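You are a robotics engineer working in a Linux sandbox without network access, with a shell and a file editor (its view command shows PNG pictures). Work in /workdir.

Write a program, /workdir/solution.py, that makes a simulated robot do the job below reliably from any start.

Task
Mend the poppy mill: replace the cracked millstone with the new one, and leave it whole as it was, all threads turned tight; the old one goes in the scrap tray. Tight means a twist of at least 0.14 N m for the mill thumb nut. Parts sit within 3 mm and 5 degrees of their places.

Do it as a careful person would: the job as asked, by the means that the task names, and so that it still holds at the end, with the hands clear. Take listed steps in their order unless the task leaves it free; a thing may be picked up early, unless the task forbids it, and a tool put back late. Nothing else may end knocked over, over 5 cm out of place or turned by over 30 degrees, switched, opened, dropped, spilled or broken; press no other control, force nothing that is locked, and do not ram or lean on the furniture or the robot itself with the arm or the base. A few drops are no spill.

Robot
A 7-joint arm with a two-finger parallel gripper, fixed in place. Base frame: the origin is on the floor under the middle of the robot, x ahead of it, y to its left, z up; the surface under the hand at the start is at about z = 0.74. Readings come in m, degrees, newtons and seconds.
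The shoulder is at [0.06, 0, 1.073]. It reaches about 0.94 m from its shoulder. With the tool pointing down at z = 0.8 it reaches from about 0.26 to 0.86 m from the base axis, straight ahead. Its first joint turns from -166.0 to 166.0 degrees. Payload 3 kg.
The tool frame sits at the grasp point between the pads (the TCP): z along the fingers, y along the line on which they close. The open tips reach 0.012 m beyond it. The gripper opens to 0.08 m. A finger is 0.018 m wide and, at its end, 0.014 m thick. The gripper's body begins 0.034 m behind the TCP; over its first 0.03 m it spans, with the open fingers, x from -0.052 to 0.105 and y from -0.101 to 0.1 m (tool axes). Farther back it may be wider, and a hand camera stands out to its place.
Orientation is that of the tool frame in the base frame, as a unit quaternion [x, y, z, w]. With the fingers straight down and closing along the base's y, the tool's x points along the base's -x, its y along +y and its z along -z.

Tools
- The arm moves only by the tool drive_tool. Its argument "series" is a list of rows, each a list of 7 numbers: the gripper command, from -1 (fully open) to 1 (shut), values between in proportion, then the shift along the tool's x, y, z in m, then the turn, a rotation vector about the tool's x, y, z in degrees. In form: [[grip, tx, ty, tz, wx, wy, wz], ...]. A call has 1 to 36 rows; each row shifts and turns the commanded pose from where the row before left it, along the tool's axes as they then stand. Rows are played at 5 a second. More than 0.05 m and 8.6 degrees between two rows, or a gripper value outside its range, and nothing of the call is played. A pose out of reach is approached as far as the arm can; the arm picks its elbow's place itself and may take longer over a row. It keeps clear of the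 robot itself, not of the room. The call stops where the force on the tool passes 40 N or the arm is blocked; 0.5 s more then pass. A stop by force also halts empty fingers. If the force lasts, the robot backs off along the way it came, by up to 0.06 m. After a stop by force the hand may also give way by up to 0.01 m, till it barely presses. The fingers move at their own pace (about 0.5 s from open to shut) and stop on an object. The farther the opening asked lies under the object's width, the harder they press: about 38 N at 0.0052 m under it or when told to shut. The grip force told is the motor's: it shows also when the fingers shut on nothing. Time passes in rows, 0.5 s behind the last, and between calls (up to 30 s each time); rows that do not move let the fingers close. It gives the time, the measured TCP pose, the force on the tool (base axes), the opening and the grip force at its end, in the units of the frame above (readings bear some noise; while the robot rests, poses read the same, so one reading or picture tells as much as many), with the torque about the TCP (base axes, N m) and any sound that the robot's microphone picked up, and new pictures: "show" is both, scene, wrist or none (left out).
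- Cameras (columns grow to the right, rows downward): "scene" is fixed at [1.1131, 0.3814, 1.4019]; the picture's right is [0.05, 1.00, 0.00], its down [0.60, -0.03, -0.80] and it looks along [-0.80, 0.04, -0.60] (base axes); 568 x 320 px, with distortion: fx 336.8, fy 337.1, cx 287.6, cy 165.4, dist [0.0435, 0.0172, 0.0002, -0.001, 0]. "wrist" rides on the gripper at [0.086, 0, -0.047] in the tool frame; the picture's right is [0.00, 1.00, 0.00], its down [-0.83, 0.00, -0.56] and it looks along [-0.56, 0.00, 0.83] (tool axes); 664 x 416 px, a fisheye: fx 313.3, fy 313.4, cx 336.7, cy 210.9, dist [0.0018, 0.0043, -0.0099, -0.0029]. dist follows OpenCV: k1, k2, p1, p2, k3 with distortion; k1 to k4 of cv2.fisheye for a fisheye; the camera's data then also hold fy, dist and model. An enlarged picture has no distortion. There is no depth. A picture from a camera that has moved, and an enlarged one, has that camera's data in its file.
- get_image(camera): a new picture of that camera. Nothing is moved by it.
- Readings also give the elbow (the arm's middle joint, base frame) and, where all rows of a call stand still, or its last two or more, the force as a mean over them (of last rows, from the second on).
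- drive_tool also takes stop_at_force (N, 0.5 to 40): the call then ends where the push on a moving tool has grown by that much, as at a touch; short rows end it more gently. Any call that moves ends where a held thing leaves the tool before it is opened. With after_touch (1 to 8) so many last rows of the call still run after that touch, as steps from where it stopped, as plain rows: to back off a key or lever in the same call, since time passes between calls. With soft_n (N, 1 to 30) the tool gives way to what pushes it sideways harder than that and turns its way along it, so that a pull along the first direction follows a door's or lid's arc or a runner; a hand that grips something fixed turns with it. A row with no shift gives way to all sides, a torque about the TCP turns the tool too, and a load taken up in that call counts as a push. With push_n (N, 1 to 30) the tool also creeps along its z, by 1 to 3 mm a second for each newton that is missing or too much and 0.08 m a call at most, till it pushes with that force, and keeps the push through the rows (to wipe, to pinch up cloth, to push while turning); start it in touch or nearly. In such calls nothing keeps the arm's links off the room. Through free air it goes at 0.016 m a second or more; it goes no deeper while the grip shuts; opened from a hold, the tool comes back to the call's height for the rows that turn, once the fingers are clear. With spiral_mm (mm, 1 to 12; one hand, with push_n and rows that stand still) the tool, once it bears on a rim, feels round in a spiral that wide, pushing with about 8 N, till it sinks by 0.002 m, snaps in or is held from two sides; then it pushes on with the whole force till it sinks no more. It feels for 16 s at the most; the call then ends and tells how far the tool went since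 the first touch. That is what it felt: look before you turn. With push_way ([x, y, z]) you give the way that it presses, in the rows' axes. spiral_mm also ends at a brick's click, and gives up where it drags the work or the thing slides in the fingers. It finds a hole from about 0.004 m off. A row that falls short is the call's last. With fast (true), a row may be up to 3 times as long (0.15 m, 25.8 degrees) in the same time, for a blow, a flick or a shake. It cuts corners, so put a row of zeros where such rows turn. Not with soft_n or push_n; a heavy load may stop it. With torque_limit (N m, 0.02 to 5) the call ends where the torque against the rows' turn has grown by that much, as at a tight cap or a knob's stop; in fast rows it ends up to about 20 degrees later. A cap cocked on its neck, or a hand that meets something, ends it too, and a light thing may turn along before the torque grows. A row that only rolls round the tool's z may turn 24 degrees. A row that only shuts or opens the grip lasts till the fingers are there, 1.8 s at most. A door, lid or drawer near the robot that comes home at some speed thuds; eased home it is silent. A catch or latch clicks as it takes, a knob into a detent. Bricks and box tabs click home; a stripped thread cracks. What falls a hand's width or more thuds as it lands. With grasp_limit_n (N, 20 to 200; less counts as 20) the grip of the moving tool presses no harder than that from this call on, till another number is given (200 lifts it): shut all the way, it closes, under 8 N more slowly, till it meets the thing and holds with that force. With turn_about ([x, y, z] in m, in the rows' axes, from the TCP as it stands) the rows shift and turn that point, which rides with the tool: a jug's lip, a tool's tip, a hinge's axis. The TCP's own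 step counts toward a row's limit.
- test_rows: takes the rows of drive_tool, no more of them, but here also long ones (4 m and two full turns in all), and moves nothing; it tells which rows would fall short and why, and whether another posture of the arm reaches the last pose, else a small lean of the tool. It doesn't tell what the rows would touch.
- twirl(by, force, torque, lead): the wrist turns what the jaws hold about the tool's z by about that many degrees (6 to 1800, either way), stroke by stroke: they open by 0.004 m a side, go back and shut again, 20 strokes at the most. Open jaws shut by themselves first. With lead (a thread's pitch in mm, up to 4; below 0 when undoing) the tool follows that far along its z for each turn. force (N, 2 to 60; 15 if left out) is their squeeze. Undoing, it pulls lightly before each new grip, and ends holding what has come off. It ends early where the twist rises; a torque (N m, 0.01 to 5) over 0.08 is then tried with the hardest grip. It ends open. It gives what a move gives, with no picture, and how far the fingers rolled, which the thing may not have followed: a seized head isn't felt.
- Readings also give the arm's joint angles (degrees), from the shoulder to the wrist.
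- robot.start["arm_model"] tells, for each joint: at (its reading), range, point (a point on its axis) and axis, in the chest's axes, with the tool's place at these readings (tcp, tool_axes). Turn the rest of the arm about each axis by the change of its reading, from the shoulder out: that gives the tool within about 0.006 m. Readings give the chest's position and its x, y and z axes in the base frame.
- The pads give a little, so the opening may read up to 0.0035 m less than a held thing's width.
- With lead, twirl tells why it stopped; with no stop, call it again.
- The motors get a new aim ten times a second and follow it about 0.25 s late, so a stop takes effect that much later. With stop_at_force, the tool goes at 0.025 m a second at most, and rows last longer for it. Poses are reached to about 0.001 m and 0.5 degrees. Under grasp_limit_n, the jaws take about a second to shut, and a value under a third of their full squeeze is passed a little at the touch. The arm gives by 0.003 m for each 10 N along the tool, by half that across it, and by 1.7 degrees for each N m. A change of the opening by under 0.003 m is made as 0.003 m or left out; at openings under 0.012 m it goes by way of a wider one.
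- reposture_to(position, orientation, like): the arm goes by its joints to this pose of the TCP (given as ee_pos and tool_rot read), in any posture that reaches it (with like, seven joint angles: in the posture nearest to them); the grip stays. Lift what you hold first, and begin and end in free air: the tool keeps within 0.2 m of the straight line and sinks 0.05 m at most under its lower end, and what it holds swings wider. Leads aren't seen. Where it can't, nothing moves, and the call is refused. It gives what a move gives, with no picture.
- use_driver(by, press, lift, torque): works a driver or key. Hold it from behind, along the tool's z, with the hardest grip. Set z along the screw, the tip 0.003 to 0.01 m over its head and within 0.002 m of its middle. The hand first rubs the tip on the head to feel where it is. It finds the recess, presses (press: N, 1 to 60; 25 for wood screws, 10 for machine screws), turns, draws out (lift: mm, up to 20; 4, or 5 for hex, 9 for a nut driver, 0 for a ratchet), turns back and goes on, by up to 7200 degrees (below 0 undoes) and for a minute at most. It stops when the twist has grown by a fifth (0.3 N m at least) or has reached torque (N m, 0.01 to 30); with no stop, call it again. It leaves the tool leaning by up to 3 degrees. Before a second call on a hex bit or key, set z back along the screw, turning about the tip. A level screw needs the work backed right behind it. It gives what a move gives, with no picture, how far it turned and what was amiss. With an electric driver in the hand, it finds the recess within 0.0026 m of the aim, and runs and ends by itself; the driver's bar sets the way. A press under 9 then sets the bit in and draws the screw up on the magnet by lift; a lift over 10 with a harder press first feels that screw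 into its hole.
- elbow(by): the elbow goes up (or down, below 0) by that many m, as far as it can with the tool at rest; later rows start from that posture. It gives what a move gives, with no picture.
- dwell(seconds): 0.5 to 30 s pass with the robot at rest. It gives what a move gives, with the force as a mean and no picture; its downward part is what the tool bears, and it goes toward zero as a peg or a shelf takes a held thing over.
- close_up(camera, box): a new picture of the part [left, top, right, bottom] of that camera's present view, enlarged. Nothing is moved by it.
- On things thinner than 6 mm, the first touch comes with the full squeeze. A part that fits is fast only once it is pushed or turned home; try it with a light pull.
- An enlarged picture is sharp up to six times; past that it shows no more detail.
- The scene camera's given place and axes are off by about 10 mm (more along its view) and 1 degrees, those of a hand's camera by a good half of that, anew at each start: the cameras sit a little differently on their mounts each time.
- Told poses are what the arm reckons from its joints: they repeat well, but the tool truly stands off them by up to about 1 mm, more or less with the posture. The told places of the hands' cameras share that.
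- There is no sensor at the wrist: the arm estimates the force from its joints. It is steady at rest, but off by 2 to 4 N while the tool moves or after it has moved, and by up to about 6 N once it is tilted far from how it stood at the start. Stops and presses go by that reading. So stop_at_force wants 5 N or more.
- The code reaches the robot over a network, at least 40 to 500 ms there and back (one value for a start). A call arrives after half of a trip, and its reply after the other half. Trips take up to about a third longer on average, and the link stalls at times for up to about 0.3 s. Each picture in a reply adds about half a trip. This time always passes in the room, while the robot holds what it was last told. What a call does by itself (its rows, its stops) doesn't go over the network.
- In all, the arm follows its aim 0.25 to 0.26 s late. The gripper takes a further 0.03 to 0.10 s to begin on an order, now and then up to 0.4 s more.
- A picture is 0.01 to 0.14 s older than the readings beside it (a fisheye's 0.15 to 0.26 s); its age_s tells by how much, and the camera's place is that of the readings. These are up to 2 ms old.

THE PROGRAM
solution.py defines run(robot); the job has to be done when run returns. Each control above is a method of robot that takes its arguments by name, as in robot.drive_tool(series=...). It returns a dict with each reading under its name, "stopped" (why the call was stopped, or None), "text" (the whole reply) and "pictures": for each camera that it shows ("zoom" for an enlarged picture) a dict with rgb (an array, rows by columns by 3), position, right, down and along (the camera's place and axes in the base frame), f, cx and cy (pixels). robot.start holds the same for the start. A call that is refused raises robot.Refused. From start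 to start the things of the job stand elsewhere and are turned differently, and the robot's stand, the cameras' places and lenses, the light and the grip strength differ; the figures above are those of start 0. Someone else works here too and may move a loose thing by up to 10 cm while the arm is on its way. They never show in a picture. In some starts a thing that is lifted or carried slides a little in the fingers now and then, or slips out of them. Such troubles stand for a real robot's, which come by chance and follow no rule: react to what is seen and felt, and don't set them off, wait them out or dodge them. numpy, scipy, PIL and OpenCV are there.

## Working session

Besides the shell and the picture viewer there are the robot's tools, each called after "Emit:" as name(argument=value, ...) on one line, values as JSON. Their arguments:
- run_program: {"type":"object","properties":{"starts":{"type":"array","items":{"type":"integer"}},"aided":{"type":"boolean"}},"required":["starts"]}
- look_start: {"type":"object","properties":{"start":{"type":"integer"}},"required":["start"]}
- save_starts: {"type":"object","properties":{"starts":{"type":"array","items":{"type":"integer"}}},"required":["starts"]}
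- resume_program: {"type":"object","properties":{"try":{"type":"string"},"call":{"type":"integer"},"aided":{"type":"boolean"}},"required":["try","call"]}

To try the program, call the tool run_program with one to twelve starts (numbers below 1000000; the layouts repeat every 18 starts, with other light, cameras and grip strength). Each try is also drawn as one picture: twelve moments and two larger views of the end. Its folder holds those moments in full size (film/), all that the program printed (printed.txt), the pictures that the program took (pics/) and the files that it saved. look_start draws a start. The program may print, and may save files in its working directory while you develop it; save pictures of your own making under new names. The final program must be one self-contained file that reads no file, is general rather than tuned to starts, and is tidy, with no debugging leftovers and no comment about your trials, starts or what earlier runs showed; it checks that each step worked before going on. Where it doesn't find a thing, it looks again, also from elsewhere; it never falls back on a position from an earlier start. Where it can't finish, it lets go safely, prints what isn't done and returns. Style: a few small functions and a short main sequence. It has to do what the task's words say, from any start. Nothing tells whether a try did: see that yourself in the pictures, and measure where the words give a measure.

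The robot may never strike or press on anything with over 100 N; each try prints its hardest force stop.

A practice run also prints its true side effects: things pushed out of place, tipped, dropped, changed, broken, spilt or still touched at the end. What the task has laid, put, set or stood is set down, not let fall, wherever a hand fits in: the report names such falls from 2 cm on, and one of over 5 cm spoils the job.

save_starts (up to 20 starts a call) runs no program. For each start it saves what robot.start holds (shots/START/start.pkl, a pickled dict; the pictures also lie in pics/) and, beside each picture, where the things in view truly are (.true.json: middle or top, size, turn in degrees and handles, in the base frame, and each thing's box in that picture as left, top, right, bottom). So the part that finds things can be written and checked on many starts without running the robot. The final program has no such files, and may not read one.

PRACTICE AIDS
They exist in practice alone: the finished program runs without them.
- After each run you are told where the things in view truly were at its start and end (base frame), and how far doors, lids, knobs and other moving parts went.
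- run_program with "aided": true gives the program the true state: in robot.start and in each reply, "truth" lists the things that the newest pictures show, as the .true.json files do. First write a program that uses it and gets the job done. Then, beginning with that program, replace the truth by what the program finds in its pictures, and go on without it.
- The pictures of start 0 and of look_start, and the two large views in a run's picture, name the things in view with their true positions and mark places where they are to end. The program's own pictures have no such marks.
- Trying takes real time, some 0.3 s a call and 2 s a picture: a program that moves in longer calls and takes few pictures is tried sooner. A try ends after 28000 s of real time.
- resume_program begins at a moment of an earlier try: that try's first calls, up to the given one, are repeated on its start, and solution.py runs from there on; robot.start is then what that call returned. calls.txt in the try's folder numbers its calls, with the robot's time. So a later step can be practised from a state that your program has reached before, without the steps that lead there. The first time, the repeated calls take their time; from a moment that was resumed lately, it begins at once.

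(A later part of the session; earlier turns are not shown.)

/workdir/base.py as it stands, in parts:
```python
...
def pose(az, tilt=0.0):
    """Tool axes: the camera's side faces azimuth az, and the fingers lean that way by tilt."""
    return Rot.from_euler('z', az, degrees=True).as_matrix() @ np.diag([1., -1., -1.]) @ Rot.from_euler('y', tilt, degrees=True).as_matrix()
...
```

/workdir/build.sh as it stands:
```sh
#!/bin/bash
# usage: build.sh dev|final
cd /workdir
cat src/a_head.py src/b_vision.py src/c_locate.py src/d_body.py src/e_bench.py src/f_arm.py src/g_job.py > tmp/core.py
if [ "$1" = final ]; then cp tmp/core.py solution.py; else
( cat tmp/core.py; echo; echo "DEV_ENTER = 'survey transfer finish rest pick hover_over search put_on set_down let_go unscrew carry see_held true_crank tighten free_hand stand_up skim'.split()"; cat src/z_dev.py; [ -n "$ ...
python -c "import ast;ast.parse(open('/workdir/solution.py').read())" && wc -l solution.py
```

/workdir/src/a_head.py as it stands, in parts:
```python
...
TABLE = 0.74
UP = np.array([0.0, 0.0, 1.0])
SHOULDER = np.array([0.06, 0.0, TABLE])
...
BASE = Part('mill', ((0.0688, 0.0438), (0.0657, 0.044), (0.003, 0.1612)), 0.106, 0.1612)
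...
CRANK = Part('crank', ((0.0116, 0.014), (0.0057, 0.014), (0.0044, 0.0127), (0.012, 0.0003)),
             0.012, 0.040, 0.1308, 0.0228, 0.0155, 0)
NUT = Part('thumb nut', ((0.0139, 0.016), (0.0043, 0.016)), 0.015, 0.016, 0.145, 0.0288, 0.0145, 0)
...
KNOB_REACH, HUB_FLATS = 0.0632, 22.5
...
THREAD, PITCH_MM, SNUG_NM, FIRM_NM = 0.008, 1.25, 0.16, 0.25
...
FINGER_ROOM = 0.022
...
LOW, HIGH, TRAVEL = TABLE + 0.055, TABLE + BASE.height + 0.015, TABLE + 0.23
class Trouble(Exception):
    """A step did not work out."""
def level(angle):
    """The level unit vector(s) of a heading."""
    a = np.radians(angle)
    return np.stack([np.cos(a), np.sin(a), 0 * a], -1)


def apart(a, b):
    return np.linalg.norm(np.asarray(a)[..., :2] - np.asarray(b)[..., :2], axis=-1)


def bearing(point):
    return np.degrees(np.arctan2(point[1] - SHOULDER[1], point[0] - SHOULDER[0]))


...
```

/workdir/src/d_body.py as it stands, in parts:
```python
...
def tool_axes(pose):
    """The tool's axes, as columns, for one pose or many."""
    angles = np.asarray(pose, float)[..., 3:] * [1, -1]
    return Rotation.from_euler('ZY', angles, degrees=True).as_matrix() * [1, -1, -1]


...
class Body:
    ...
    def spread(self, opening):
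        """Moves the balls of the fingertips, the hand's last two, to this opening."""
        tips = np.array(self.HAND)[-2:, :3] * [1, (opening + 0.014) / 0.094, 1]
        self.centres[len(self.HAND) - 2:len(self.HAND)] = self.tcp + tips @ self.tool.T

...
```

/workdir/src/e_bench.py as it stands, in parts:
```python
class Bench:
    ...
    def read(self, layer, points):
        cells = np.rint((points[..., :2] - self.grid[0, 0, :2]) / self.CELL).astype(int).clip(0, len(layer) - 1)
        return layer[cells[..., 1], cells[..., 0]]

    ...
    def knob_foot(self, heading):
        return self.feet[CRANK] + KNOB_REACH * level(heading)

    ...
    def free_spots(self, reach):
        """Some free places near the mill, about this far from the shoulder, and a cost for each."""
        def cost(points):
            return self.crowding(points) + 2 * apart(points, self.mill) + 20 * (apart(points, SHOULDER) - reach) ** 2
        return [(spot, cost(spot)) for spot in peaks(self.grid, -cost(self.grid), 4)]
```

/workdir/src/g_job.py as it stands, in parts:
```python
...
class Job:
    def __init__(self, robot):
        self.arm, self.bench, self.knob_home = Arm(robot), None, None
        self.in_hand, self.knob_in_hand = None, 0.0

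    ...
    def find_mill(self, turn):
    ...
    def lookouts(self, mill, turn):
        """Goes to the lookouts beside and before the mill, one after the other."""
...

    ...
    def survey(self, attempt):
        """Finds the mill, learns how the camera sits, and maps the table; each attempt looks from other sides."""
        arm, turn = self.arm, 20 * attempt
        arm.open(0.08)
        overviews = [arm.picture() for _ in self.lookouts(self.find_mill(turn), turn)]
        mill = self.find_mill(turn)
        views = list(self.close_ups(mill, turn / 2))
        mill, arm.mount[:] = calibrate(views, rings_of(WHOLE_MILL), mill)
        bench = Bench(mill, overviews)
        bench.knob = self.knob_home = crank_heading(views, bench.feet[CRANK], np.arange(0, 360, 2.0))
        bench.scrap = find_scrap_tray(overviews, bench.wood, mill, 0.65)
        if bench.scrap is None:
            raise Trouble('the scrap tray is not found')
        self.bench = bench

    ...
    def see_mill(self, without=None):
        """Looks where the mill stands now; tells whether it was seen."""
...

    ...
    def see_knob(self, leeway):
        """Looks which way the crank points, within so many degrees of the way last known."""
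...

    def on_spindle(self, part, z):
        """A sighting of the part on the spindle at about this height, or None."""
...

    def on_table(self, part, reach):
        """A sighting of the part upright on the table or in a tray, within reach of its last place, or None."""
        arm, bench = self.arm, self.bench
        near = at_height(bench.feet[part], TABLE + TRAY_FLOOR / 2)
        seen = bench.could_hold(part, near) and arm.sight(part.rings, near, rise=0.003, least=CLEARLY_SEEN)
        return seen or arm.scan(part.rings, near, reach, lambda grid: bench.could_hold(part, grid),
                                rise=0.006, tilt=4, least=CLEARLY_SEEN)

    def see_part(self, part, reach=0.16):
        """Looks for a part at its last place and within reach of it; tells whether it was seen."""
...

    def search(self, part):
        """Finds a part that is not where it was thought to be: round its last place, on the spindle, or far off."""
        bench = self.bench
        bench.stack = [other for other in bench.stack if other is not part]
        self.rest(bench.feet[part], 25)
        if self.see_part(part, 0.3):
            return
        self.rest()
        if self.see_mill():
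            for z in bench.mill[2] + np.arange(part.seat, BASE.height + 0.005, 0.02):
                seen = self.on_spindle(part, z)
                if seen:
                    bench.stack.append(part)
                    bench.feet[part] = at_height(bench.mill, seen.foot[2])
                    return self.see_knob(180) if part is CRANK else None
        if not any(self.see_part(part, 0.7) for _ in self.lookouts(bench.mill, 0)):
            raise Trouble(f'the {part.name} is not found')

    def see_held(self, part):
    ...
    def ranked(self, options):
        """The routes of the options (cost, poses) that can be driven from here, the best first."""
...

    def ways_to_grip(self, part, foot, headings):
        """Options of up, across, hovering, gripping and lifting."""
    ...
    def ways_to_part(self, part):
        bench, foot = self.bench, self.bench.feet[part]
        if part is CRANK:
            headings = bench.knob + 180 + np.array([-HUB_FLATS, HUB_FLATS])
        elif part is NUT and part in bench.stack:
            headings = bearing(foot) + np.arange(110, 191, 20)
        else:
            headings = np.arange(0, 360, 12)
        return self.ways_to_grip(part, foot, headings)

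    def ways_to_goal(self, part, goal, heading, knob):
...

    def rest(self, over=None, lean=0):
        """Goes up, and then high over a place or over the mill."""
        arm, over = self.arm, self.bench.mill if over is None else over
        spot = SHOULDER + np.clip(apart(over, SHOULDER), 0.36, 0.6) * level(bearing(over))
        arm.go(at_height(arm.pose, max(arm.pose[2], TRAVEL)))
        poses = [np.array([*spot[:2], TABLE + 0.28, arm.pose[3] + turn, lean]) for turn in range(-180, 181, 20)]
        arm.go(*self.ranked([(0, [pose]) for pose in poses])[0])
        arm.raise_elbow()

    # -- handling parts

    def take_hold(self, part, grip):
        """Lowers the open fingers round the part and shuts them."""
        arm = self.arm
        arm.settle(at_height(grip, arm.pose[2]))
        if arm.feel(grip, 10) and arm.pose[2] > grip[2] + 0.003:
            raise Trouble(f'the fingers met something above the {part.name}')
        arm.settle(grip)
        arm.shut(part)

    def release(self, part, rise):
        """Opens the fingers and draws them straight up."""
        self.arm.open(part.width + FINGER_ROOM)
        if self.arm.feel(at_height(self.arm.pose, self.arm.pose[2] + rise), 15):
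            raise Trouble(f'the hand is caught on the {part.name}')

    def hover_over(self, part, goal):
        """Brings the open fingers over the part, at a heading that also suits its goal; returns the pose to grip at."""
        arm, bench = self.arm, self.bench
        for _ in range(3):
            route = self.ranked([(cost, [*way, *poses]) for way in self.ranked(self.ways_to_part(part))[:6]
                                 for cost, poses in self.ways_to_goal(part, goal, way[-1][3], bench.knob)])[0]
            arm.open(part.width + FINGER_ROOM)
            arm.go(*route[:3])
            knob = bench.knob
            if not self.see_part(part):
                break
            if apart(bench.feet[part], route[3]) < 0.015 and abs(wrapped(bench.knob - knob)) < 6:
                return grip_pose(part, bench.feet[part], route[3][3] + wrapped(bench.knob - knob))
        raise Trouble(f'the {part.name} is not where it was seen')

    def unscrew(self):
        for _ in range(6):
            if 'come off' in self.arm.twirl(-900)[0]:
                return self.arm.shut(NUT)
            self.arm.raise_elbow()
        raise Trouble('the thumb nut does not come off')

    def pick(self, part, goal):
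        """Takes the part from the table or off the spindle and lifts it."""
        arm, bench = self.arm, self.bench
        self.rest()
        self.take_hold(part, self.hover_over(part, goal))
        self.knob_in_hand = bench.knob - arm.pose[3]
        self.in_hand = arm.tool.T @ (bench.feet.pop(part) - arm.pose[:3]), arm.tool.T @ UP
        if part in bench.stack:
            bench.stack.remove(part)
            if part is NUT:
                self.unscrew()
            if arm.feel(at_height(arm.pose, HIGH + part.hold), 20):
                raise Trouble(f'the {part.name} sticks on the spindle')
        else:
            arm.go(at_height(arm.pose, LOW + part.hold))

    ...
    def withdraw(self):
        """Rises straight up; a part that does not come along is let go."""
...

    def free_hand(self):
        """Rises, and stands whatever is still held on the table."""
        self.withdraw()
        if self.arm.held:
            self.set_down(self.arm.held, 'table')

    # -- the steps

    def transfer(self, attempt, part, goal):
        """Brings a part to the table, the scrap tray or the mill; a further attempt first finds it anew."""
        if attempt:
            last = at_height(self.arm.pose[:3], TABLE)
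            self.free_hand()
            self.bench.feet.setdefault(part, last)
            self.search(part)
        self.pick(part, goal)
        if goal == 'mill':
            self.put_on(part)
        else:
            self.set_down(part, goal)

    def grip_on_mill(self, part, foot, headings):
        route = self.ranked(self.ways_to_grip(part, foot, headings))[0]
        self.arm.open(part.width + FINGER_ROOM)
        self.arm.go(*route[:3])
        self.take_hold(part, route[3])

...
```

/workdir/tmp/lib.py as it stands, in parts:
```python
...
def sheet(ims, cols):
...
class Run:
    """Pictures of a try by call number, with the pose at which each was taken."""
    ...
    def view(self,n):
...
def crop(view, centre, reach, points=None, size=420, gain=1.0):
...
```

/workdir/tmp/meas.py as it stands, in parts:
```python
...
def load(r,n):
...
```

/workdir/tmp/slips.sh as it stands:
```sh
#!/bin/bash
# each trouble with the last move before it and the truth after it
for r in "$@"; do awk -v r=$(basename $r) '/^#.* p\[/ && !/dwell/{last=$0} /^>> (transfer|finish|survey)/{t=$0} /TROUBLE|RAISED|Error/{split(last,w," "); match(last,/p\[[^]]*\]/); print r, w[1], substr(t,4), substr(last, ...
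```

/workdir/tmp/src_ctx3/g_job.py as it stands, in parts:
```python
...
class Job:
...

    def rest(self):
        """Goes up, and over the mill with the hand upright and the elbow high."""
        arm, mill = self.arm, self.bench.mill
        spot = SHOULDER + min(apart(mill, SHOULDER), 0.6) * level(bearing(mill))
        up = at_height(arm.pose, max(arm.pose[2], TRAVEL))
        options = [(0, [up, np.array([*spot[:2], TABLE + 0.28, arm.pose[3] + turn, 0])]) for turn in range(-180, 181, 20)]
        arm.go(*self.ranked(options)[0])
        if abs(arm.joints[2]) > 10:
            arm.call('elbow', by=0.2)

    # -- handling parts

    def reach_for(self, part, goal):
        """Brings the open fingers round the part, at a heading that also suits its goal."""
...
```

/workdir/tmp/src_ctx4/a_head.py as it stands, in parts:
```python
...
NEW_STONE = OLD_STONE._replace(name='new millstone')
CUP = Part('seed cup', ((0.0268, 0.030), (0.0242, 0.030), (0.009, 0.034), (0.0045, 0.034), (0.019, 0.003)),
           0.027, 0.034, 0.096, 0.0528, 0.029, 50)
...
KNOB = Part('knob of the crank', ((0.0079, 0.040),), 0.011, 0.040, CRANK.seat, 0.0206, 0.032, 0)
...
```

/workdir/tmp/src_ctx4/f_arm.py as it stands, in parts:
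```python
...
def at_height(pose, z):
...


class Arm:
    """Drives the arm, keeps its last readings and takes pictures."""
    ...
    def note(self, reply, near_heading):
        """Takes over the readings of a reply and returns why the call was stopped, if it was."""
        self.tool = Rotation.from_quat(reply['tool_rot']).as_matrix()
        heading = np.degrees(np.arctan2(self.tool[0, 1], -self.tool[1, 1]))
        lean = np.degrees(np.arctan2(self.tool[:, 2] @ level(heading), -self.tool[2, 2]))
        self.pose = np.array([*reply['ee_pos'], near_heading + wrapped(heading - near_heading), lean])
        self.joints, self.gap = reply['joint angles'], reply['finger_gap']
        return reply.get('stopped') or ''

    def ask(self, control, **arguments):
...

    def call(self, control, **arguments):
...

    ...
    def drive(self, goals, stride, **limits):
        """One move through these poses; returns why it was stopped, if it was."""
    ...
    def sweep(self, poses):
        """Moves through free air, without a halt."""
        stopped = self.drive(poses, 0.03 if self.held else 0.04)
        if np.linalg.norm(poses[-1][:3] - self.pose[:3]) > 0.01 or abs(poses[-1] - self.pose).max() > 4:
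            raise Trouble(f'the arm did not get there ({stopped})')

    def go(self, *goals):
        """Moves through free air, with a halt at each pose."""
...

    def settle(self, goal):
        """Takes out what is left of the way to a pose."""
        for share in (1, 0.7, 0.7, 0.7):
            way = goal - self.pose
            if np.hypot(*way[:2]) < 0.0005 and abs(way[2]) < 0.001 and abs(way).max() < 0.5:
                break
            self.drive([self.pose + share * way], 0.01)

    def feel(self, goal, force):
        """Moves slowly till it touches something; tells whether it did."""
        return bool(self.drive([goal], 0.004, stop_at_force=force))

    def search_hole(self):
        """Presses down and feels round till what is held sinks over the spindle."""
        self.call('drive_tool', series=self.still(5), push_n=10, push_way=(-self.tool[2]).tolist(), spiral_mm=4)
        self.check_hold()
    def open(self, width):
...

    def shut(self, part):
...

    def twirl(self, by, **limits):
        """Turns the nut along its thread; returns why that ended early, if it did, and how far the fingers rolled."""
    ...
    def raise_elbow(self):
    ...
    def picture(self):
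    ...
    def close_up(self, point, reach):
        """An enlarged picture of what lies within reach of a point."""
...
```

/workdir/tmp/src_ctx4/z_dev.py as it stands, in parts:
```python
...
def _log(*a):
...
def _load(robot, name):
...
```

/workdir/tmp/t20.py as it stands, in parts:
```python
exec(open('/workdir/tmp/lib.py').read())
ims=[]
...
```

```bash
cd /workdir && python - <<'P'
def sub(path, old, new, count=1):
    s=open(path).read()
    assert s.count(old)>=1, (path, old)
    open(path,'w').write(s.replace(old,new,count))
A='src/f_arm.py'; J='src/g_job.py'
sub(A, """        self.joints, self.gap = reply['joint angles'], reply['finger_gap']
""", """        self.joints, self.gap = reply['joint angles'], reply['finger_gap']
        self.body.spread(self.gap)
""")
sub(A, """        if np.linalg.norm(poses[-1][:3] - self.pose[:3]) > 0.01 or abs(poses[-1] - self.pose).max() > 4:
            raise Trouble(f'the arm did not get there ({stopped})')
""", """        if stopped or np.linalg.norm(poses[-1][:3] - self.pose[:3]) > 0.02 or abs(poses[-1] - self.pose).max() > 6:
            raise Trouble(f'the arm did not get there ({stopped or "out of reach"})')
""")
sub(A, """                break
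            self.drive([self.pose + share * way], 0.01)
""", """                break
            self.drive([self.pose + share * way], 0.01)
        if np.linalg.norm(goal[:3] - self.pose[:3]) > 0.004:
            raise Trouble('the arm does not come to its place')

    def take_posture(self, pose, joints):
        orientation = Rotation.from_matrix(tool_axes(pose)).as_quat().tolist()
        self.note(self.ask('reposture_to', position=pose[:3].tolist(), orientation=orientation, like=list(joints)), pose[3])
""")

sub(J, "self.arm, self.bench, self.knob_home = Arm(robot), None, None", "self.arm, self.bench, self.knob_home, self.home = Arm(robot), None, None, None")
sub(J, """        mill = self.find_mill(turn)
        views""", """        arm.raise_elbow()
        self.home = arm.pose, arm.joints
        mill = self.find_mill(turn)
        views""")
sub(J, """        self.rest(bench.feet[part], 25)
        if self.see_part(part, 0.3):
            return
        self.rest()
        if self.see_mill():
            for z in bench.mill[2] + np.arange(part.seat, BASE.height + 0.005, 0.02):
                seen = self.on_spindle(part, z)
                if seen:
                    bench.stack.append(part)
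                    bench.feet[part] = at_height(bench.mill, seen.foot[2])
                    return self.see_knob(180) if part is CRANK else None
        if not any(self.see_part(part, 0.7) for _ in self.lookouts(bench.mill, 0)):
            raise Trouble(f'the {part.name} is not found')
""", """        self.look_over(bench.mill, 0, turn)
        heights = bench.mill[2] + np.arange(part.seat, BASE.height + 0.005, 0.02)
        sightings = [self.on_spindle(part, z) for z in heights] if self.see_mill() else []
        if any(sightings):
            bench.stack.append(part)
            bench.feet[part] = at_height(bench.mill, max(filter(None, sightings), key=lambda seen: seen.share).foot[2])
            return self.see_knob(180) if part is CRANK else None
        self.look_over(bench.feet[part], 25, turn)
        if not self.see_part(part, 0.3):
            self.rest()
            if not any(self.see_part(part, 0.7) for _ in self.lookouts(bench.mill, turn)):
                raise Trouble(f'the {part.name} is not found')
""")
sub(J, '''    def search(self, part):
        """Finds a part that is not where it was thought to be: round its last place, on the spindle, or far off."""''',
'''    def search(self, part, turn):
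        """Finds a part that is not where it was thought to be: on the spindle, round its last place, or far off."""''')
sub(J, "self.search(part)", "self.search(part, 20 * (attempt - 1))")
sub(J, "headings = bench.knob + 180 + np.array([-HUB_FLATS, HUB_FLATS])", "headings = bench.knob + np.add.outer([0, 180], [-HUB_FLATS, HUB_FLATS]).ravel()")
s=open(J).read()
a=s.index("    def rest(self, over=None"); b=s.index("    # -- handling parts")
s=s[:a]+'''    def rest(self):
        """Goes up and back to the lookout before the mill, with the joints as they stood there at first."""
        self.arm.go(at_height(self.arm.pose, max(self.arm.pose[2], TRAVEL + 0.05)))
        self.arm.take_posture(*self.home)

    def look_over(self, place, lean, turn):
        """Goes high over a place, with the camera turned by about so much from the robot's side."""
        self.rest()
        spot = SHOULDER + np.clip(apart(place, SHOULDER), 0.36, 0.65) * level(bearing(place))
        poses = [np.array([*spot[:2], TABLE + 0.28, self.arm.pose[3] + by, lean]) for by in range(-100, 201, 20)]
        self.arm.go(*self.ranked([(abs(pose[3] - self.arm.pose[3] - 2 * turn) / 40, [pose]) for pose in poses])[0])

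'''+s[b:]
open(J,'w').write(s)
sub(J, """        arm.settle(grip)
        arm.shut(part)
""", """        arm.settle(grip)
        arm.shut(part)
        self.in_hand = arm.tool.T @ (grip[:3] - part.hold * UP - arm.pose[:3]), arm.tool.T @ UP
        self.knob_in_hand = self.bench.knob - arm.pose[3]
""")
sub(J, """        arm, bench = self.arm, self.bench
        for _ in range(3):
            route =""", """        arm, bench = self.arm, self.bench
        arm.open(part.width + FINGER_ROOM)
        for _ in range(3):
            route =""")
sub(J, """            arm.open(part.width + FINGER_ROOM)
            arm.go(*route[:3])
            knob =""", """            arm.go(*route[:3])
            knob =""")
sub(J, """        route = self.ranked(self.ways_to_grip(part, foot, headings))[0]
        self.arm.open(part.width + FINGER_ROOM)
""", """        self.arm.open(part.width + FINGER_ROOM)
        route = self.ranked(self.ways_to_grip(part, foot, headings))[0]
""")
sub(J, """        for _ in range(6):
            if 'come off' in self.arm.twirl(-900)[0]:
                return self.arm.shut(NUT)
            self.arm.raise_elbow()
        raise Trouble('the thumb nut does not come off')
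""", '''        """Turns the held nut till it is off its thread, with a new grip after every few turns; ends holding it."""
        arm, bench = self.arm, self.bench
        for _ in range(6):
            last_turn = bench.feet[NUT][2] > bench.mill[2] + NUT.seat + THREAD - 0.001
            if 'come off' in arm.twirl(-720 if last_turn else -900)[0]:
                return arm.shut(NUT)
            self.release(NUT, 0.03)
            self.rest()
            self.take_hold(NUT, self.hover_over(NUT, 'table'))
            if last_turn:
                return
        raise Trouble('the thumb nut does not come off')
''')
sub(J, """        self.knob_in_hand = bench.knob - arm.pose[3]
        self.in_hand = arm.tool.T @ (bench.feet.pop(part) - arm.pose[:3]), arm.tool.T @ UP
        if part in bench.stack:
            bench.stack.remove(part)
            if part is NUT:
                self.unscrew()
            if arm""", """        if part is NUT and part in bench.stack:
            self.unscrew()
        del bench.feet[part]
        if part in bench.stack:
            bench.stack.remove(part)
            if arm""")
sub(J, """        self.withdraw()
        if not self.see_mill():
            self.rest()
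        self.see_knob(45)
""", """        if attempt:
            self.withdraw()
            self.look_over(bench.mill, 0, 20 * (attempt - 1))
            self.see_mill()
        self.see_knob(45)
""")
P
sed -i "s/DEV_ENTER = 'survey transfer finish rest/DEV_ENTER = 'survey transfer finish look_over rest/" build.sh; ./build.sh dev
```

```text
1263 solution.py
```

```bash
cd /workdir && grep -h "left the tool" runs/*/log.txt | sed -E 's/ F\[.*STOP//' | cut -c1-190; python - <<'P'
def sub(path, old, new, count=1):
    s=open(path).read()
    assert s.count(old)>=1, (path, old)
    open(path,'w').write(s.replace(old,new,count))
J='src/g_job.py'
sub(J, """        if attempt:
            self.withdraw()
            self.look_over(bench.mill, 0, 20 * (attempt - 1))
            self.see_mill()
""", """        self.withdraw()
        if attempt:
            self.look_over(bench.mill, 0, 20 * (attempt - 1))
        if not self.see_mill():
            raise Trouble('the mill is not seen')
""")
P
./build.sh dev
```

```text
#227 t601.6 drive_tool {'series': 10} p[0.4369, 0.2612, 0.8599] h174.8 l-0.5 gap0.0 stopped in row 5: the held thing left the tool; the commanded pose is now the measured one
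#196 t528.3 drive_tool {'series': 10} p[-0.069, 0.3912, 0.854] h-166.8 l0.0 gap0.0 stopped in row 5: the held thing left the tool; the commanded pose is now the measured one
#48 t253.0 drive_tool {'series': 8, 'stop_at_force': 20} p[0.6374, 0.2674, 0.9334] h66.4 l0.3 gap0.0 stopped in row 6: the held thing left the tool; the commanded pose is now the measured on
#99 t354.7 drive_tool {'series': 24, 'stop_at_force': 20} p[0.3328, 0.6939, 0.9514] h156.0 l49.9 gap0.0111 stopped in row 23: the held thing left the tool; the commanded pose is now the meas
#206 t563.4 drive_tool {'series': 5} p[0.3637, 0.5559, 0.95] h168.0 l49.8 gap0.0 stopped in row 4: the held thing left the tool; the commanded pose is now the measured one
   TEXT finger_force: 22.9 | heard: thud | stopped in row 4: the held thing left the tool; the commanded pose is now the measured one 
#211 t589.4 drive_tool {'series': 4} p[0.3416, 0.2733, 0.8096] h-144.0 l0.1 gap0.0 G24.0 stopped in row 4: the held thing left the tool; the commanded pose is now the measured one
#186 t587.8 drive_tool {'series': 14} p[0.2943, 0.3977, 0.8584] h164.3 l-0.0 gap0.0 G32.0 stopped in row 4: the held thing left the tool; the commanded pose is now the measured one
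1264 solution.py
```

Emit:
run_program(starts=[16,19,21,23,24,27], aided=true)

```text
start 16: the program ran to its end; ended at 888 s after 269 calls; force stops 0; side effects: none; picture: runs/017_start16/film.png
truly, at the start (base frame, m): poppy mill middle [0.229, 0.606, 0.82], turned -23.0 degrees; new millstone middle [0.02, 0.655, 0.765], turned 3.0 degrees; brass seed cup middle [0.229, 0.606, 0.853], turned -23.0 degrees; mill crank middle [0.261, 0.604, 0.889], turned -3.0 degrees; mill thumb nut middle [0.229, 0.606, 0.893], turned -23.0 degrees; cracked millstone middle [0.229, 0.606, 0.815], turned -23.0 degrees; scrap top [0.517, 0.589, 0.744], turned 26.0 degrees; small wooden tray middle [0.02, 0.655, 0.746], turned 3.0 degrees
truly, at the end (base frame, m): poppy mill middle [0.229, 0.606, 0.82], turned -23.0 degrees; new millstone middle [0.228, 0.606, 0.815], turned 2.0 degrees; brass seed cup middle [0.229, 0.606, 0.853], turned 58.0 degrees; mill crank middle [0.261, 0.604, 0.889], turned -3.0 degrees; mill thumb nut middle [0.229, 0.606, 0.893], turned 162.0 degrees; cracked millstone middle [0.522, 0.59, 0.765], turned 17.0 degrees; scrap top [0.517, 0.589, 0.744], turned 26.0 degrees
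The mill is mended.

start 19: the program ran to its end; ended at 930 s after 277 calls; force stops 0; side effects: none; picture: runs/017_start19/film.png
truly, at the start (base frame, m): poppy mill middle [0.363, 0.504, 0.82], turned -22.0 degrees; new millstone middle [0.049, 0.629, 0.765], turned 4.0 degrees; brass seed cup middle [0.363, 0.504, 0.853], turned -22.0 degrees; mill crank middle [0.396, 0.503, 0.889], turned -2.0 degrees; mill thumb nut middle [0.363, 0.504, 0.893], turned -22.0 degrees; cracked millstone middle [0.363, 0.504, 0.815], turned -22.0 degrees; scrap top [0.616, 0.45, 0.744], turned 27.0 degrees; poppy mill leaflet middle [0.458, 0.774, 0.873], turned -13.0 degrees
truly, at the end (base frame, m): poppy mill middle [0.363, 0.504, 0.82], turned -22.0 degrees; new millstone middle [0.363, 0.504, 0.815], turned -55.0 degrees; brass seed cup middle [0.364, 0.504, 0.853], turned -1.0 degrees; mill crank middle [0.395, 0.503, 0.889], turned -1.0 degrees; mill thumb nut middle [0.363, 0.504, 0.893], turned 153.0 degrees; cracked millstone middle [0.619, 0.452, 0.765], turned -142.0 degrees; scrap top [0.616, 0.45, 0.744], turned 27.0 degrees
truly, parts that move: sliding patio door slides from 0 (shut) to 950 (open) mm: 950 at the start, 950 to 950 on the way, 950 at the end
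The mill is mended.

start 21: the program ran to its end; ended at 954 s after 256 calls; force stops 0; side effects: none; picture: runs/017_start21/film.png
truly, at the start (base frame, m): poppy mill middle [0.601, 0.2, 0.82], turned -41.0 degrees; new millstone middle [0.361, 0.413, 0.765], turned -10.0 degrees; brass seed cup middle [0.601, 0.2, 0.853], turned -41.0 degrees; mill crank middle [0.631, 0.188, 0.889], turned -21.0 degrees; mill thumb nut middle [0.601, 0.2, 0.893], turned -41.0 degrees; cracked millstone middle [0.601, 0.2, 0.815], turned -41.0 degrees; scrap top [0.778, -0.013, 0.744], turned -43.0 degrees
truly, at the end (base frame, m): poppy mill middle [0.601, 0.2, 0.82], turned -41.0 degrees; new millstone middle [0.602, 0.2, 0.815], turned -48.0 degrees; brass seed cup middle [0.602, 0.2, 0.853], turned -81.0 degrees; mill crank middle [0.631, 0.189, 0.889], turned -21.0 degrees; mill thumb nut middle [0.601, 0.2, 0.893], turned 153.0 degrees; cracked millstone middle [0.781, -0.016, 0.765], turned -141.0 degrees; scrap top [0.778, -0.013, 0.744], turned -43.0 degrees
truly, parts that move: sliding patio door slides from 0 (shut) to 950 (open) mm: 950 at the start, 950 to 950 on the way, 950 at the end
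The mill is mended.

start 23: the program ran to its end; ended at 856 s after 271 calls; force stops 0; side effects: none; picture: runs/017_start23/film.png
truly, at the start (base frame, m): poppy mill middle [0.432, 0.513, 0.82], turned -12.0 degrees; new millstone middle [0.253, 0.738, 0.765], turned -21.0 degrees; brass seed cup middle [0.432, 0.513, 0.853], turned -12.0 degrees; mill crank middle [0.464, 0.517, 0.889], turned 8.0 degrees; mill thumb nut middle [0.432, 0.513, 0.893], turned -12.0 degrees; cracked millstone middle [0.432, 0.513, 0.815], turned -12.0 degrees; scrap top [0.667, 0.204, 0.744], turned -42.0 degrees
truly, at the end (base frame, m): poppy mill middle [0.432, 0.513, 0.82], turned -12.0 degrees; new millstone middle [0.432, 0.513, 0.815], turned -21.0 degrees; brass seed cup middle [0.432, 0.512, 0.853], turned -73.0 degrees; mill crank middle [0.464, 0.517, 0.889], turned 7.0 degrees; mill thumb nut middle [0.432, 0.513, 0.893], turned -122.0 degrees; cracked millstone middle [0.668, 0.2, 0.765], turned -32.0 degrees; scrap top [0.667, 0.204, 0.744], turned -42.0 degrees
truly, parts that move: sliding patio door slides from 0 (shut) to 950 (open) mm: 950 at the start, 950 to 950 on the way, 950 at the end
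The mill is mended.

start 24: the program ran to its end; ended at 854 s after 285 calls; force stops 0; side effects: none; picture: runs/017_start24/film.png
truly, at the start (base frame, m): poppy mill middle [0.206, 0.507, 0.82], turned 10.0 degrees; new millstone middle [-0.015, 0.537, 0.765], turned 19.0 degrees; brass seed cup middle [0.206, 0.507, 0.853], turned 10.0 degrees; mill crank middle [0.234, 0.523, 0.889], turned 30.0 degrees; mill thumb nut middle [0.206, 0.507, 0.893], turned 10.0 degrees; cracked millstone middle [0.206, 0.507, 0.815], turned 10.0 degrees; scrap top [0.494, 0.502, 0.744], turned -21.0 degrees
truly, at the end (base frame, m): poppy mill middle [0.206, 0.507, 0.82], turned 10.0 degrees; new millstone middle [0.207, 0.507, 0.815], turned 59.0 degrees; brass seed cup middle [0.206, 0.507, 0.853], turned -71.0 degrees; mill crank middle [0.234, 0.523, 0.889], turned 30.0 degrees; mill thumb nut middle [0.206, 0.507, 0.893], turned 148.0 degrees; cracked millstone middle [0.499, 0.503, 0.765], turned 30.0 degrees; scrap top [0.494, 0.502, 0.744], turned -21.0 degrees
truly, parts that move: sliding patio door slides from 0 (shut) to 950 (open) mm: 950 at the start, 950 to 950 on the way, 950 at the end
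The mill is mended.

start 27: the program ran to its end; ended at 617 s after 269 calls; force stops 0; side effects: none; picture: runs/017_start27/film.png
truly, at the start (base frame, m): poppy mill middle [0.278, 0.545, 0.82], turned -44.0 degrees; new millstone middle [-0.015, 0.707, 0.765], turned -61.0 degrees; brass seed cup middle [0.278, 0.545, 0.853], turned -44.0 degrees; mill crank middle [0.307, 0.532, 0.889], turned -24.0 degrees; mill thumb nut middle [0.278, 0.545, 0.893], turned -44.0 degrees; cracked millstone middle [0.278, 0.545, 0.815], turned -44.0 degrees; scrap top [0.502, 0.372, 0.744], turned -70.0 degrees; scrap tray middle [0.502, 0.372, 0.751], turned -70.0 degrees; poppy mill leaflet middle [0.378, 0.739, 0.873], turned -49.0 degrees
truly, at the end (base frame, m): poppy mill middle [0.278, 0.545, 0.82], turned -44.0 degrees; new millstone middle [-0.015, 0.707, 0.765], turned -61.0 degrees; brass seed cup middle [0.311, 0.409, 0.767], turned -16.0 degrees; mill crank middle [0.186, 0.403, 0.76], turned -22.0 degrees; mill thumb nut middle [0.063, 0.514, 0.748], turned 84.0 degrees; cracked millstone middle [0.278, 0.545, 0.815], turned -44.0 degrees; scrap top [0.502, 0.372, 0.744], turned -70.0 degrees
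Trouble: the seed cup slipped out of the fingers.
Trouble: the seed cup is not found.
Trouble: the seed cup is not found.
Trouble: the seed cup is not found.
Trouble: the seed cup is not found.
Not done: take off the seed cup; put the cracked millstone in the scrap tray; put on the new millstone; put on the seed cup; put on the crank; screw on the thumb nut; tighten the thumb nut.
```

```bash
cd /workdir && tmp/slips.sh runs/017*; python tmp/v.py 017_start27 88 135 n | cut -c1-200; ls runs/017_start27 runs/017_start27/pics | head -30
```

```text
017_start27 #107 transfer 0 seed cup table p[0.3088, 0.3322, 0.8246] (the seed cup slipped out of the fingers,)
     truth {name: brass seed cup, centre: [0.311, 0.409, 0.767], yaw: -16.0, tilt: 90, foot_top_z: [0.729, 0.805]}
017_start27 #145 transfer 1 seed cup table p[0.2263, 0.4145, 1.2196] (the seed cup is not found,)
017_start27 #184 transfer 2 seed cup table p[0.2268, 0.4149, 1.2198] (the seed cup is not found,)
017_start27 #223 transfer 3 seed cup table p[0.2263, 0.4146, 1.2201] (the seed cup is not found,)
017_start27 #262 transfer 4 seed cup table p[0.2263, 0.4143, 1.221] (the seed cup is not found,)
#88 t327.7 d3 p[0.1565,0.4138,0.8102] h179.5 l-7.2 gap0.022 G40.6 F[0.7,0,0.6]
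#89 t331.6 d19,sf6 p[0.1564,0.4139,0.7557] h180.0 l-7.1 gap0.022 G40.5 F[0.1,-0.5,1.7] TOUCH
>> let_go crank
#90 t333.1 d2 p[0.1564,0.4139,0.7557] h180.0 l-7.2 gap0.0446 G0.1 F[0.1,-0.1,0.9]
#91 t337.4 d17,sf15 p[0.1569,0.4142,0.8167] h180.0 l-7.1 gap0.0446 G0.1 F[0.1,0.8,-0.1]
  L92 n4 r0.012 -> [0.1578,0.4142,0.7398] ax[0.0,-0.0] share 0.86
  -- crank_heading 337.7545252386424
>> transfer 0 seed cup table
>> pick seed cup table
>> rest
#94 t341.4 d8 p[0.1562,0.4141,1.0197] h180.0 l-7.1 gap0.0446 G0.0 F[0.9,0.3,-0.5]
#95 t344.5 reposture_to {position: [0.23,0.42,1.22],orientation: [-0.56,0.82,-0.07,-0.11],like: [61.6,-9.8,5.5,105.4,0.8,99.4,-1.4] p[0.2295,0.416,1.2196] h-112.0 l14.8 gap0.0446 G0.2 F[1.8,0.3,0]
>> hover_over seed cup table
#96 t346.0 d2 p[0.2296,0.416,1.2197] h-111.9 l14.8 gap0.0749 G0.0 F[1.9,0.4,0]
#97 t350.6 d13 p[0.2785,0.5433,0.97] h-35.8 l50.1 gap0.0749 G0.0 F[-0.1,1.4,-1.6]
#98 t352.1 d3 p[0.2786,0.5438,0.9496] h-35.8 l50.1 gap0.0749 G0.1 F[0.8,-0.1,-0.1]
  L99 n6 r0.0688 -> [0.2785,0.5441,0.74] ax[-0.0,0.0] share 0.77
  L100 n4 r0.0268 -> [0.2783,0.5443,0.8365] ax[0.3,-0.1] share 0.98
#101 t359.7 d24,sf10 p[0.2782,0.5436,0.8668] h-36.0 l49.9 gap0.0749 G0.0 F[1.2,0.9,-1.3]
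#102 t361.2 d3 p[0.2789,0.5448,0.8659] h-36.4 l50.1 gap0.0749 G0.0 F[1.5,1,-1.2]
#103 t362.6 d3 p[0.2781,0.5435,0.8658] h-35.8 l50.1 gap0.0749 G0.1 F[1.1,1.7,-1.6]
#104 t364.1 d3 p[0.278,0.5442,0.8649] h-36.0 l50.1 gap0.0749 G0.1 F[1.3,1.1,-0.7]
#105 t365.6 d2 p[0.278,0.5442,0.865] h-36.0 l50.1 gap0.0529 G41.0 F[1,0.8,-0.6]
#106 t371.0 d23,sf20 p[0.2793,0.5439,0.944] h-35.8 l50.1 gap0.0529 G41.0 F[0.5,1.5,-3.9]
>> set_down seed cup table
>> carry seed cup table
>> skim seed cup [0.314,0.304,0.945,304.15,50.0]
#107 t374.3 d15 p[0.3088,0.3322,0.8246] h-53.4 l49.7 gap0.0 G31.4 F[-0.6,2.3,-2.1] STOP stopped in row 12: the held thing left the tool; the commanded pose is now the measured one
  !! TROUBLE ('the seed cup slipped out of the fingers',)
#108 t377.2 dwell {seconds: 2 p[0.309,0.3321,0.8247] h-53.5 l49.8 gap0.0 G30.7 F[-0.6,2.4,-2.3]
     truth {'name': 'brass seed cup','centre': [0.311,0.409,0.767],'yaw': -16.0,'tilt': 90,'foot_top_z': [0.729,0.805]}
     truth {'name': 'brass seed cup','centre': [0.311,0.409,0.767],'yaw': -16.0,'tilt': 90,'foot_top_z': [0.729,0.805]}
>> transfer 1 seed cup table
>> free_hand
#111 t379.8 d2 p[0.3089,0.3321,0.8247] h-53.5 l49.8 gap0.022 G0.0 F[-0.6,2.4,-2.2]
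#112 t387.9 d36,sf15 p[0.3086,0.3314,0.965] h-53.5 l49.8 gap0.022 G0.1 F[0,0.6,-2.1]
#113 t389.3 d3,sf15 p[0.3086,0.3312,0.9693] h-53.5 l49.8 gap0.022 G0.0 F[-0.5,0.1,-2.4]
>> search seed cup 0
>> look_over [0.278,0.544,0.74] 0 0
>> rest
#114 t391.0 d4 p[0.3088,0.3309,1.0201] h-53.5 l49.8 gap0.022 G0.0 F[-0.6,0.5,-1.6]
#115 t393.0 reposture_to {position: [0.23,0.42,1.22],orientation: [-0.56,0.82,-0.07,-0.11],like: [61.6,-9.8,5.5,105.4,0.8,99.4,-1.4] p[0.2297,0.4156,1.22] h-112.0 l15.1 gap0.022 G0.1 F[0.8,0.1,-0.6]
#116 t395.7 d9 p[0.2788,0.5446,1.0203] h-111.6 l-0.2 gap0.022 G0.0 F[0.7,-0.8,0.2]
  L117 n6 r0.0688 -> [0.2784,0.5442,0.7401] ax[0.0,0.0] share 0.87
  L118 n4 r0.0268 -> [0.2771,0.5457,0.8315] ax[2.0,-3.4] share 0.14
  L119 n4 r0.0268 -> [0.2821,0.5418,0.8571] ax[-7.0,5.4] share 0.07
  L120 n4 r0.0268 -> [0.2763,0.5439,0.8668] ax[3.0,0.3] share 0.07
  L121 n4 r0.0268 -> [0.2792,0.5437,0.9079] ax[0.3,2.3] share 0.08
>> look_over [0.309,0.332,0.74] 25 0
>> rest
#122 t404.0 reposture_to {position: [0.23,0.42,1.22],orientation: [-0.56,0.82,-0.07,-0.11],like: [61.6,-9.8,5.5,105.4,0.8,99.4,-1.4] p[0.2305,0.4149,1.2205] h-112.0 l14.8 gap0.022 G0.2 F[-0.3,1.4,0.1]
#123 t406.6 d8 p[0.309,0.3318,1.0195] h-111.9 l25.5 gap0.022 G0.1 F[-0.1,-1.1,1.3]
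  L124 n5 r0.0268 -> [0.2965,0.3386,0.7384] ax[0.0,0.0] share 0.05
  L126 n5 r0.0268 -> [0.3099,0.4077,0.7443] ax[2.7,-1.6] share 0.17
  L127 n5 r0.0268 -> [0.0736,0.5035,0.7353] ax[-2.9,2.6] share 0.12
  L128 n5 r0.0268 -> [0.2761,0.4482,0.7457] ax[0.3,-1.0] share 0.08
  L129 n5 r0.0268 -> [0.2211,0.3812,0.7377] ax[1.6,-2.4] share 0.09
>> rest
#130 t415.1 reposture_to {position: [0.23,0.42,1.22],orientation: [-0.56,0.82,-0.07,-0.11],like: [61.6,-9.8,5.5,105.4,0.8,99.4,-1.4] p[0.2299,0.4155,1.2204] h-111.9 l15.0 gap0.022 G0.0 F[0.9,0.4,0.6]
#131 t417.4 d7 p[0.3809,0.3104,1.219] h-136.0 l15.3 gap0.022 G0.1 F[-0.5,0.2,1.2]
  L132 n5 r0.0268 -> [0.2968,0.3378,0.7404] ax[-0.0,-0.0] share 0.05
  L134 n5 r0.0268 -> [0.3123,0.4071,0.7449] ax[-0.6,2.7] share 0.14
  L135 n5 r0.0268 -> [0.2857,0.4553,0.7454] ax[0.6,0.8] share 0.11
runs/017_start27:
calls.txt
film
film.png
log.txt
pics
printed.txt
solution.py
state_110.pkl
state_27.pkl
state_73.pkl
state_93.pkl

runs/017_start27/pics:
000_scene.json
000_scene.png
000_wrist.json
000_wrist.png
002_wrist.json
002_wrist.png
003_zoom.json
003_zoom.png
006_wrist.json
006_wrist.png
008_wrist.json
008_wrist.png
011_wrist.json
011_wrist.png
013_wrist.json
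013_wrist.png
```

View /workdir/runs/017_start27/film.png

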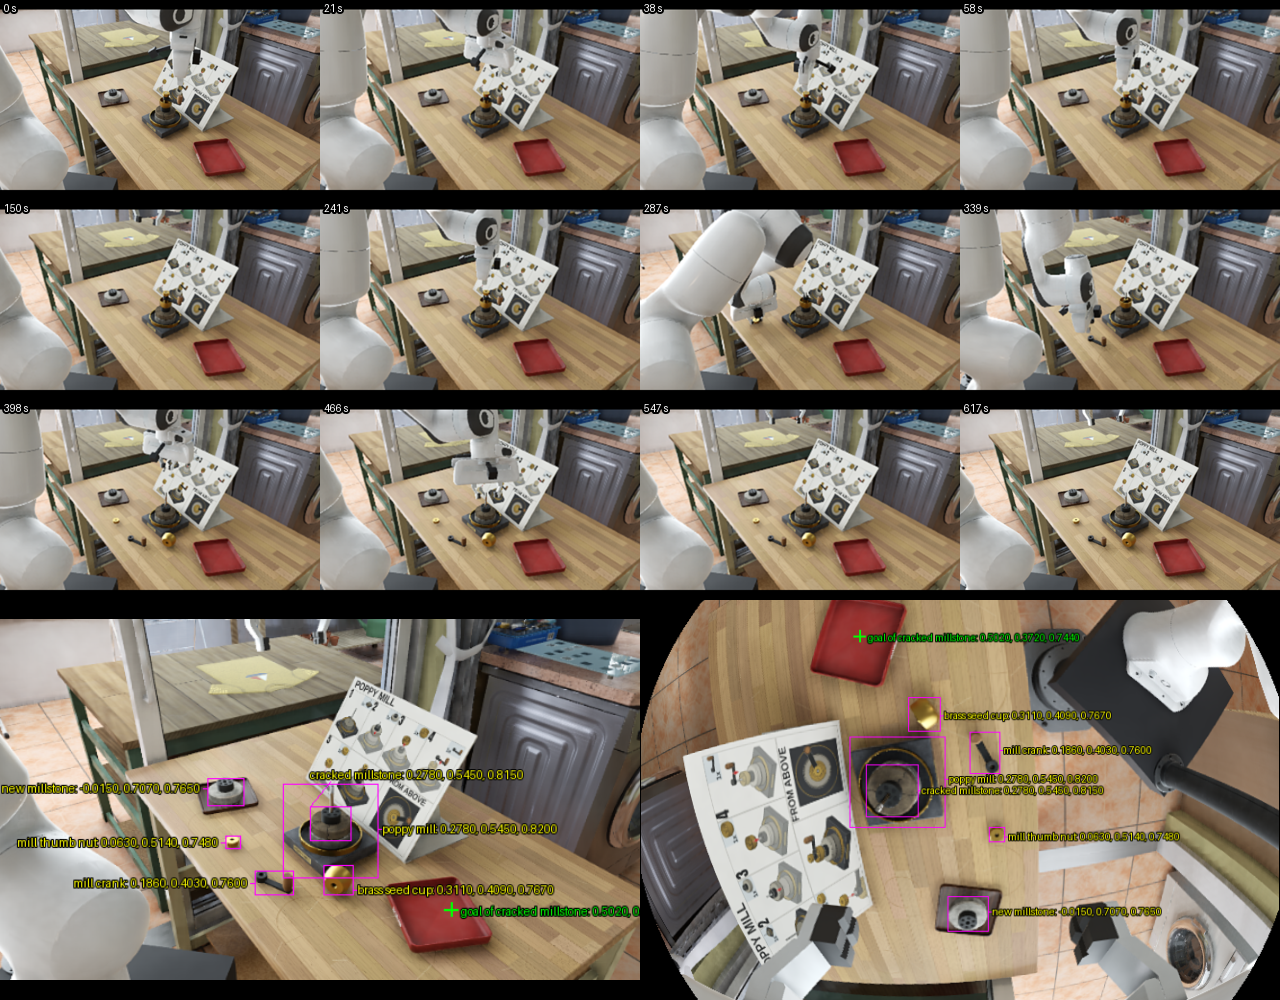

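```bash
cd /workdir && cat > tmp/t40.py <<'P'
exec(open('/workdir/tmp/lib.py').read())
r=Run('017_start27')
ims=[]
for n,L in r.loc.items():
    for l in L:
        if n>120 and apart(l['near'],[0.311,0.409])<0.03 and len(ims)<8:
            v=r.view(n); im=crop(v,[0.311,0.409,0.767],0.045,size=320); cv2.putText(im,str(n),(5,15),0,0.5,(255,255,255)); ims.append(im)
sheet(ims,4)
P
python tmp/t40.py; python - <<'P'
import json,glob
f=sorted(glob.glob('/workdir/shots/9/pics/*.true.json'))[0]
j=json.load(open(f))
for t in (j if isinstance(j,list) else j.get('things',j)): print({k:v for k,v in t.items() if k!='box'})
P
```

```text
{'name': 'poppy mill', 'centre': [0.278, 0.545, 0.82], 'size': [0.15, 0.15, 0.161], 'yaw': -44.0, 'tilt': 0, 'foot_top_z': [0.74, 0.901]}
{'name': 'new millstone', 'centre': [-0.015, 0.707, 0.765], 'size': [0.088, 0.088, 0.042], 'yaw': -61.0, 'tilt': 0, 'foot_top_z': [0.744, 0.786]}
{'name': 'brass seed cup', 'centre': [0.278, 0.545, 0.853], 'size': [0.054, 0.054, 0.034], 'yaw': -44.0, 'tilt': 0, 'foot_top_z': [0.836, 0.87]}
{'name': 'mill crank', 'centre': [0.307, 0.532, 0.889], 'size': [0.087, 0.024, 0.04], 'yaw': -24.0, 'tilt': 3, 'foot_top_z': [0.867, 0.911]}
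{'name': 'mill thumb nut', 'centre': [0.278, 0.545, 0.893], 'size': [0.03, 0.03, 0.016], 'yaw': -44.0, 'tilt': 0, 'foot_top_z': [0.885, 0.901]}
{'name': 'cracked millstone', 'centre': [0.278, 0.545, 0.815], 'size': [0.088, 0.088, 0.042], 'yaw': -44.0, 'tilt': 0, 'foot_top_z': [0.794, 0.836]}
{'name': 'scrap', 'top': [0.502, 0.372, 0.744], 'size': [0.154, 0.144], 'yaw': -70.0}
{'name': 'poppy mill leaflet', 'centre': [0.377, 0.739, 0.873], 'size': [0.42, 0.193, 0.265], 'yaw': -49.0, 'tilt': 0, 'foot_top_z': [0.74, 1.005]}
```

View /workdir/tmp/a.png

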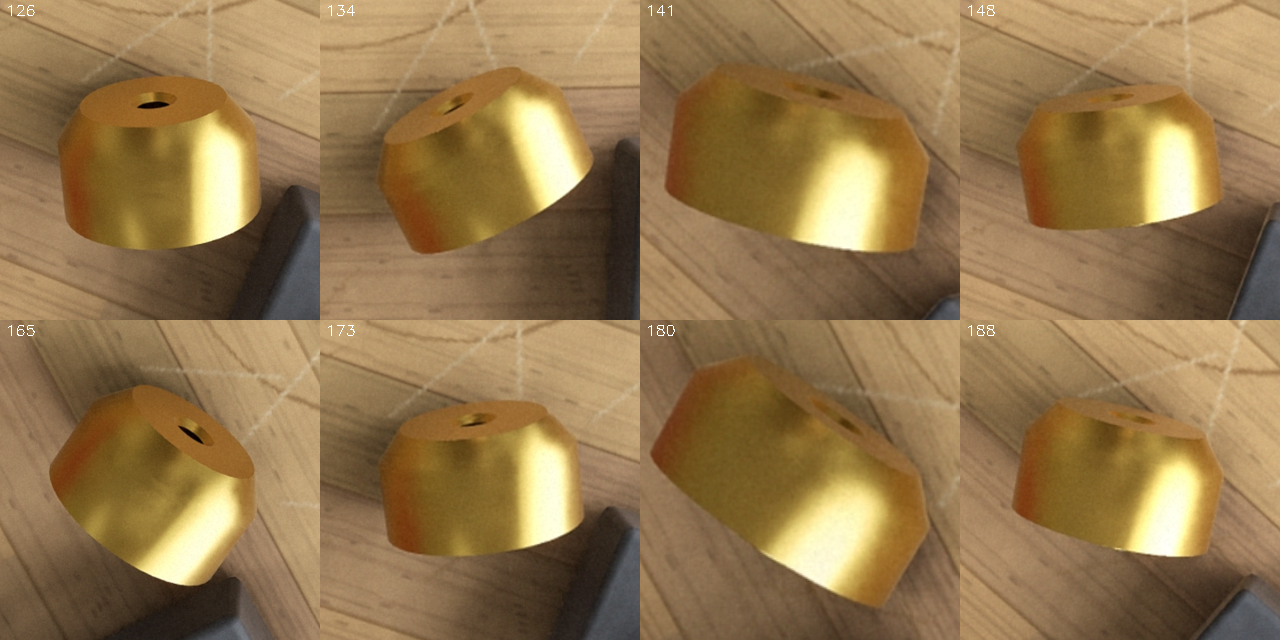

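```bash
cd /workdir && grep -n ">> transfer\|>> finish" -B1 runs/017_start21/log.txt | grep -o "^[0-9]*-#[0-9]*\|>> .*" | head -30; ls runs/017_start21/*.pkl; cat > tmp/x2.py <<'P'


def _run(robot):
    job = _load(robot, STATE)
    arm, bench = job.arm, job.bench
    rng = np.random.default_rng(SEED)
    names = {NUT: 'mill thumb nut', CRANK: 'mill crank', CUP: 'brass seed cup', NEW_STONE: 'new millstone'}
    out = []
    for part, lean0, lean1, drop in PLAN:
        try:
            job.rest()
            v = part._replace(lean=lean0)
            arm.open(part.width + FINGER_ROOM)
            foot = bench.feet[part]
            hs = bench.knob + np.array([-22.5, 22.5, 157.5, 202.5]) if part is CRANK else np.arange(0, 360, 20)
            if part is CRANK and SIDE:
                v = KNOB._replace(lean=lean0, hold=0.028); foot = bench.knob_foot(bench.knob); hs = bench.knob + np.array([90, 270])
            route = job.ranked(job.ways_to_grip(v, foot, hs))[0]
            arm.go(*route[:3]); job.take_hold(v, route[3]); del bench.feet[part]
            arm.go(at_height(arm.pose, TABLE + 0.15))
            spot = bench.free_spots(0.55)[0][0]
            opts = [(0, [np.array([*spot[:2], TABLE + 0.15, arm.pose[3] + t, lean1]), np.array([*spot[:2], TABLE + drop, arm.pose[3] + t, lean1])]) for t in range(-160, 161, 20)]
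            arm.go(*job.ranked(opts)[0])
            arm.open(0.08); arm.call('dwell', seconds=2)
            job.rest()
            r = robot.get_image(camera='wrist')
            t = [t for t in r['truth'] if t['name'] == names[part]]
            _log('FELL', t and {k: v for k, v in t[0].items() if k != 'box'})
            print(part.name, t and (t[0]['centre'], t[0]['tilt']))
            if not t:
                continue
            c = np.array(t[0]['centre']); bench.feet[part] = at_height(c, TABLE)
            views = [arm.picture(), arm.close_up(c, 0.07)]
            for lean, turn in ((25, 0), (-10, 45)):
                job.look_over(c, lean, turn); arm.call('dwell', seconds=0.5)
                views.append(arm.close_up(c, 0.07))
            out.append((part.name, t[0], [(v.data, v.tool, v.mount) for v in views]))
        except Trouble as e:
            print(part.name, e); arm.open(0.08)
    _pk.dump(out, open('fallen.pkl', 'wb'))


STATE = '/workdir/runs/017_start21/state_N.pkl'
SEED = 0
SIDE = True
PLAN = [(NUT, -20, 60, 0.035), (CRANK, -20, 60, 0.035), (CUP, -15, 60, 0.04), (NEW_STONE, 50, -25, 0.08)]
P
```

```text
>> transfer 0 thumb nut table
>> transfer 0 crank table
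>> transfer 0 seed cup table
>> transfer 0 cracked millstone scrap
>> transfer 0 new millstone mill
>> transfer 0 seed cup mill
>> transfer 0 crank mill
>> transfer 0 thumb nut mill
>> finish 0
runs/017_start21/state_117.pkl
runs/017_start21/state_138.pkl
runs/017_start21/state_160.pkl
runs/017_start21/state_180.pkl
runs/017_start21/state_200.pkl
runs/017_start21/state_224.pkl
runs/017_start21/state_28.pkl
runs/017_start21/state_76.pkl
runs/017_start21/state_98.pkl
```

```bash
cd /workdir && sed -i 's/state_N/state_138/' tmp/x2.py && ./build.sh dev tmp/x2.py && sed -n '136,140p' runs/017_start21/calls.txt | cut -c1-150
```

```text
1310 solution.py
136 476.6 s drive_tool
137 477.1 s close_up
138 477.9 s get_image
139 480.5 s drive_tool
140 483.8 s reposture_to
```

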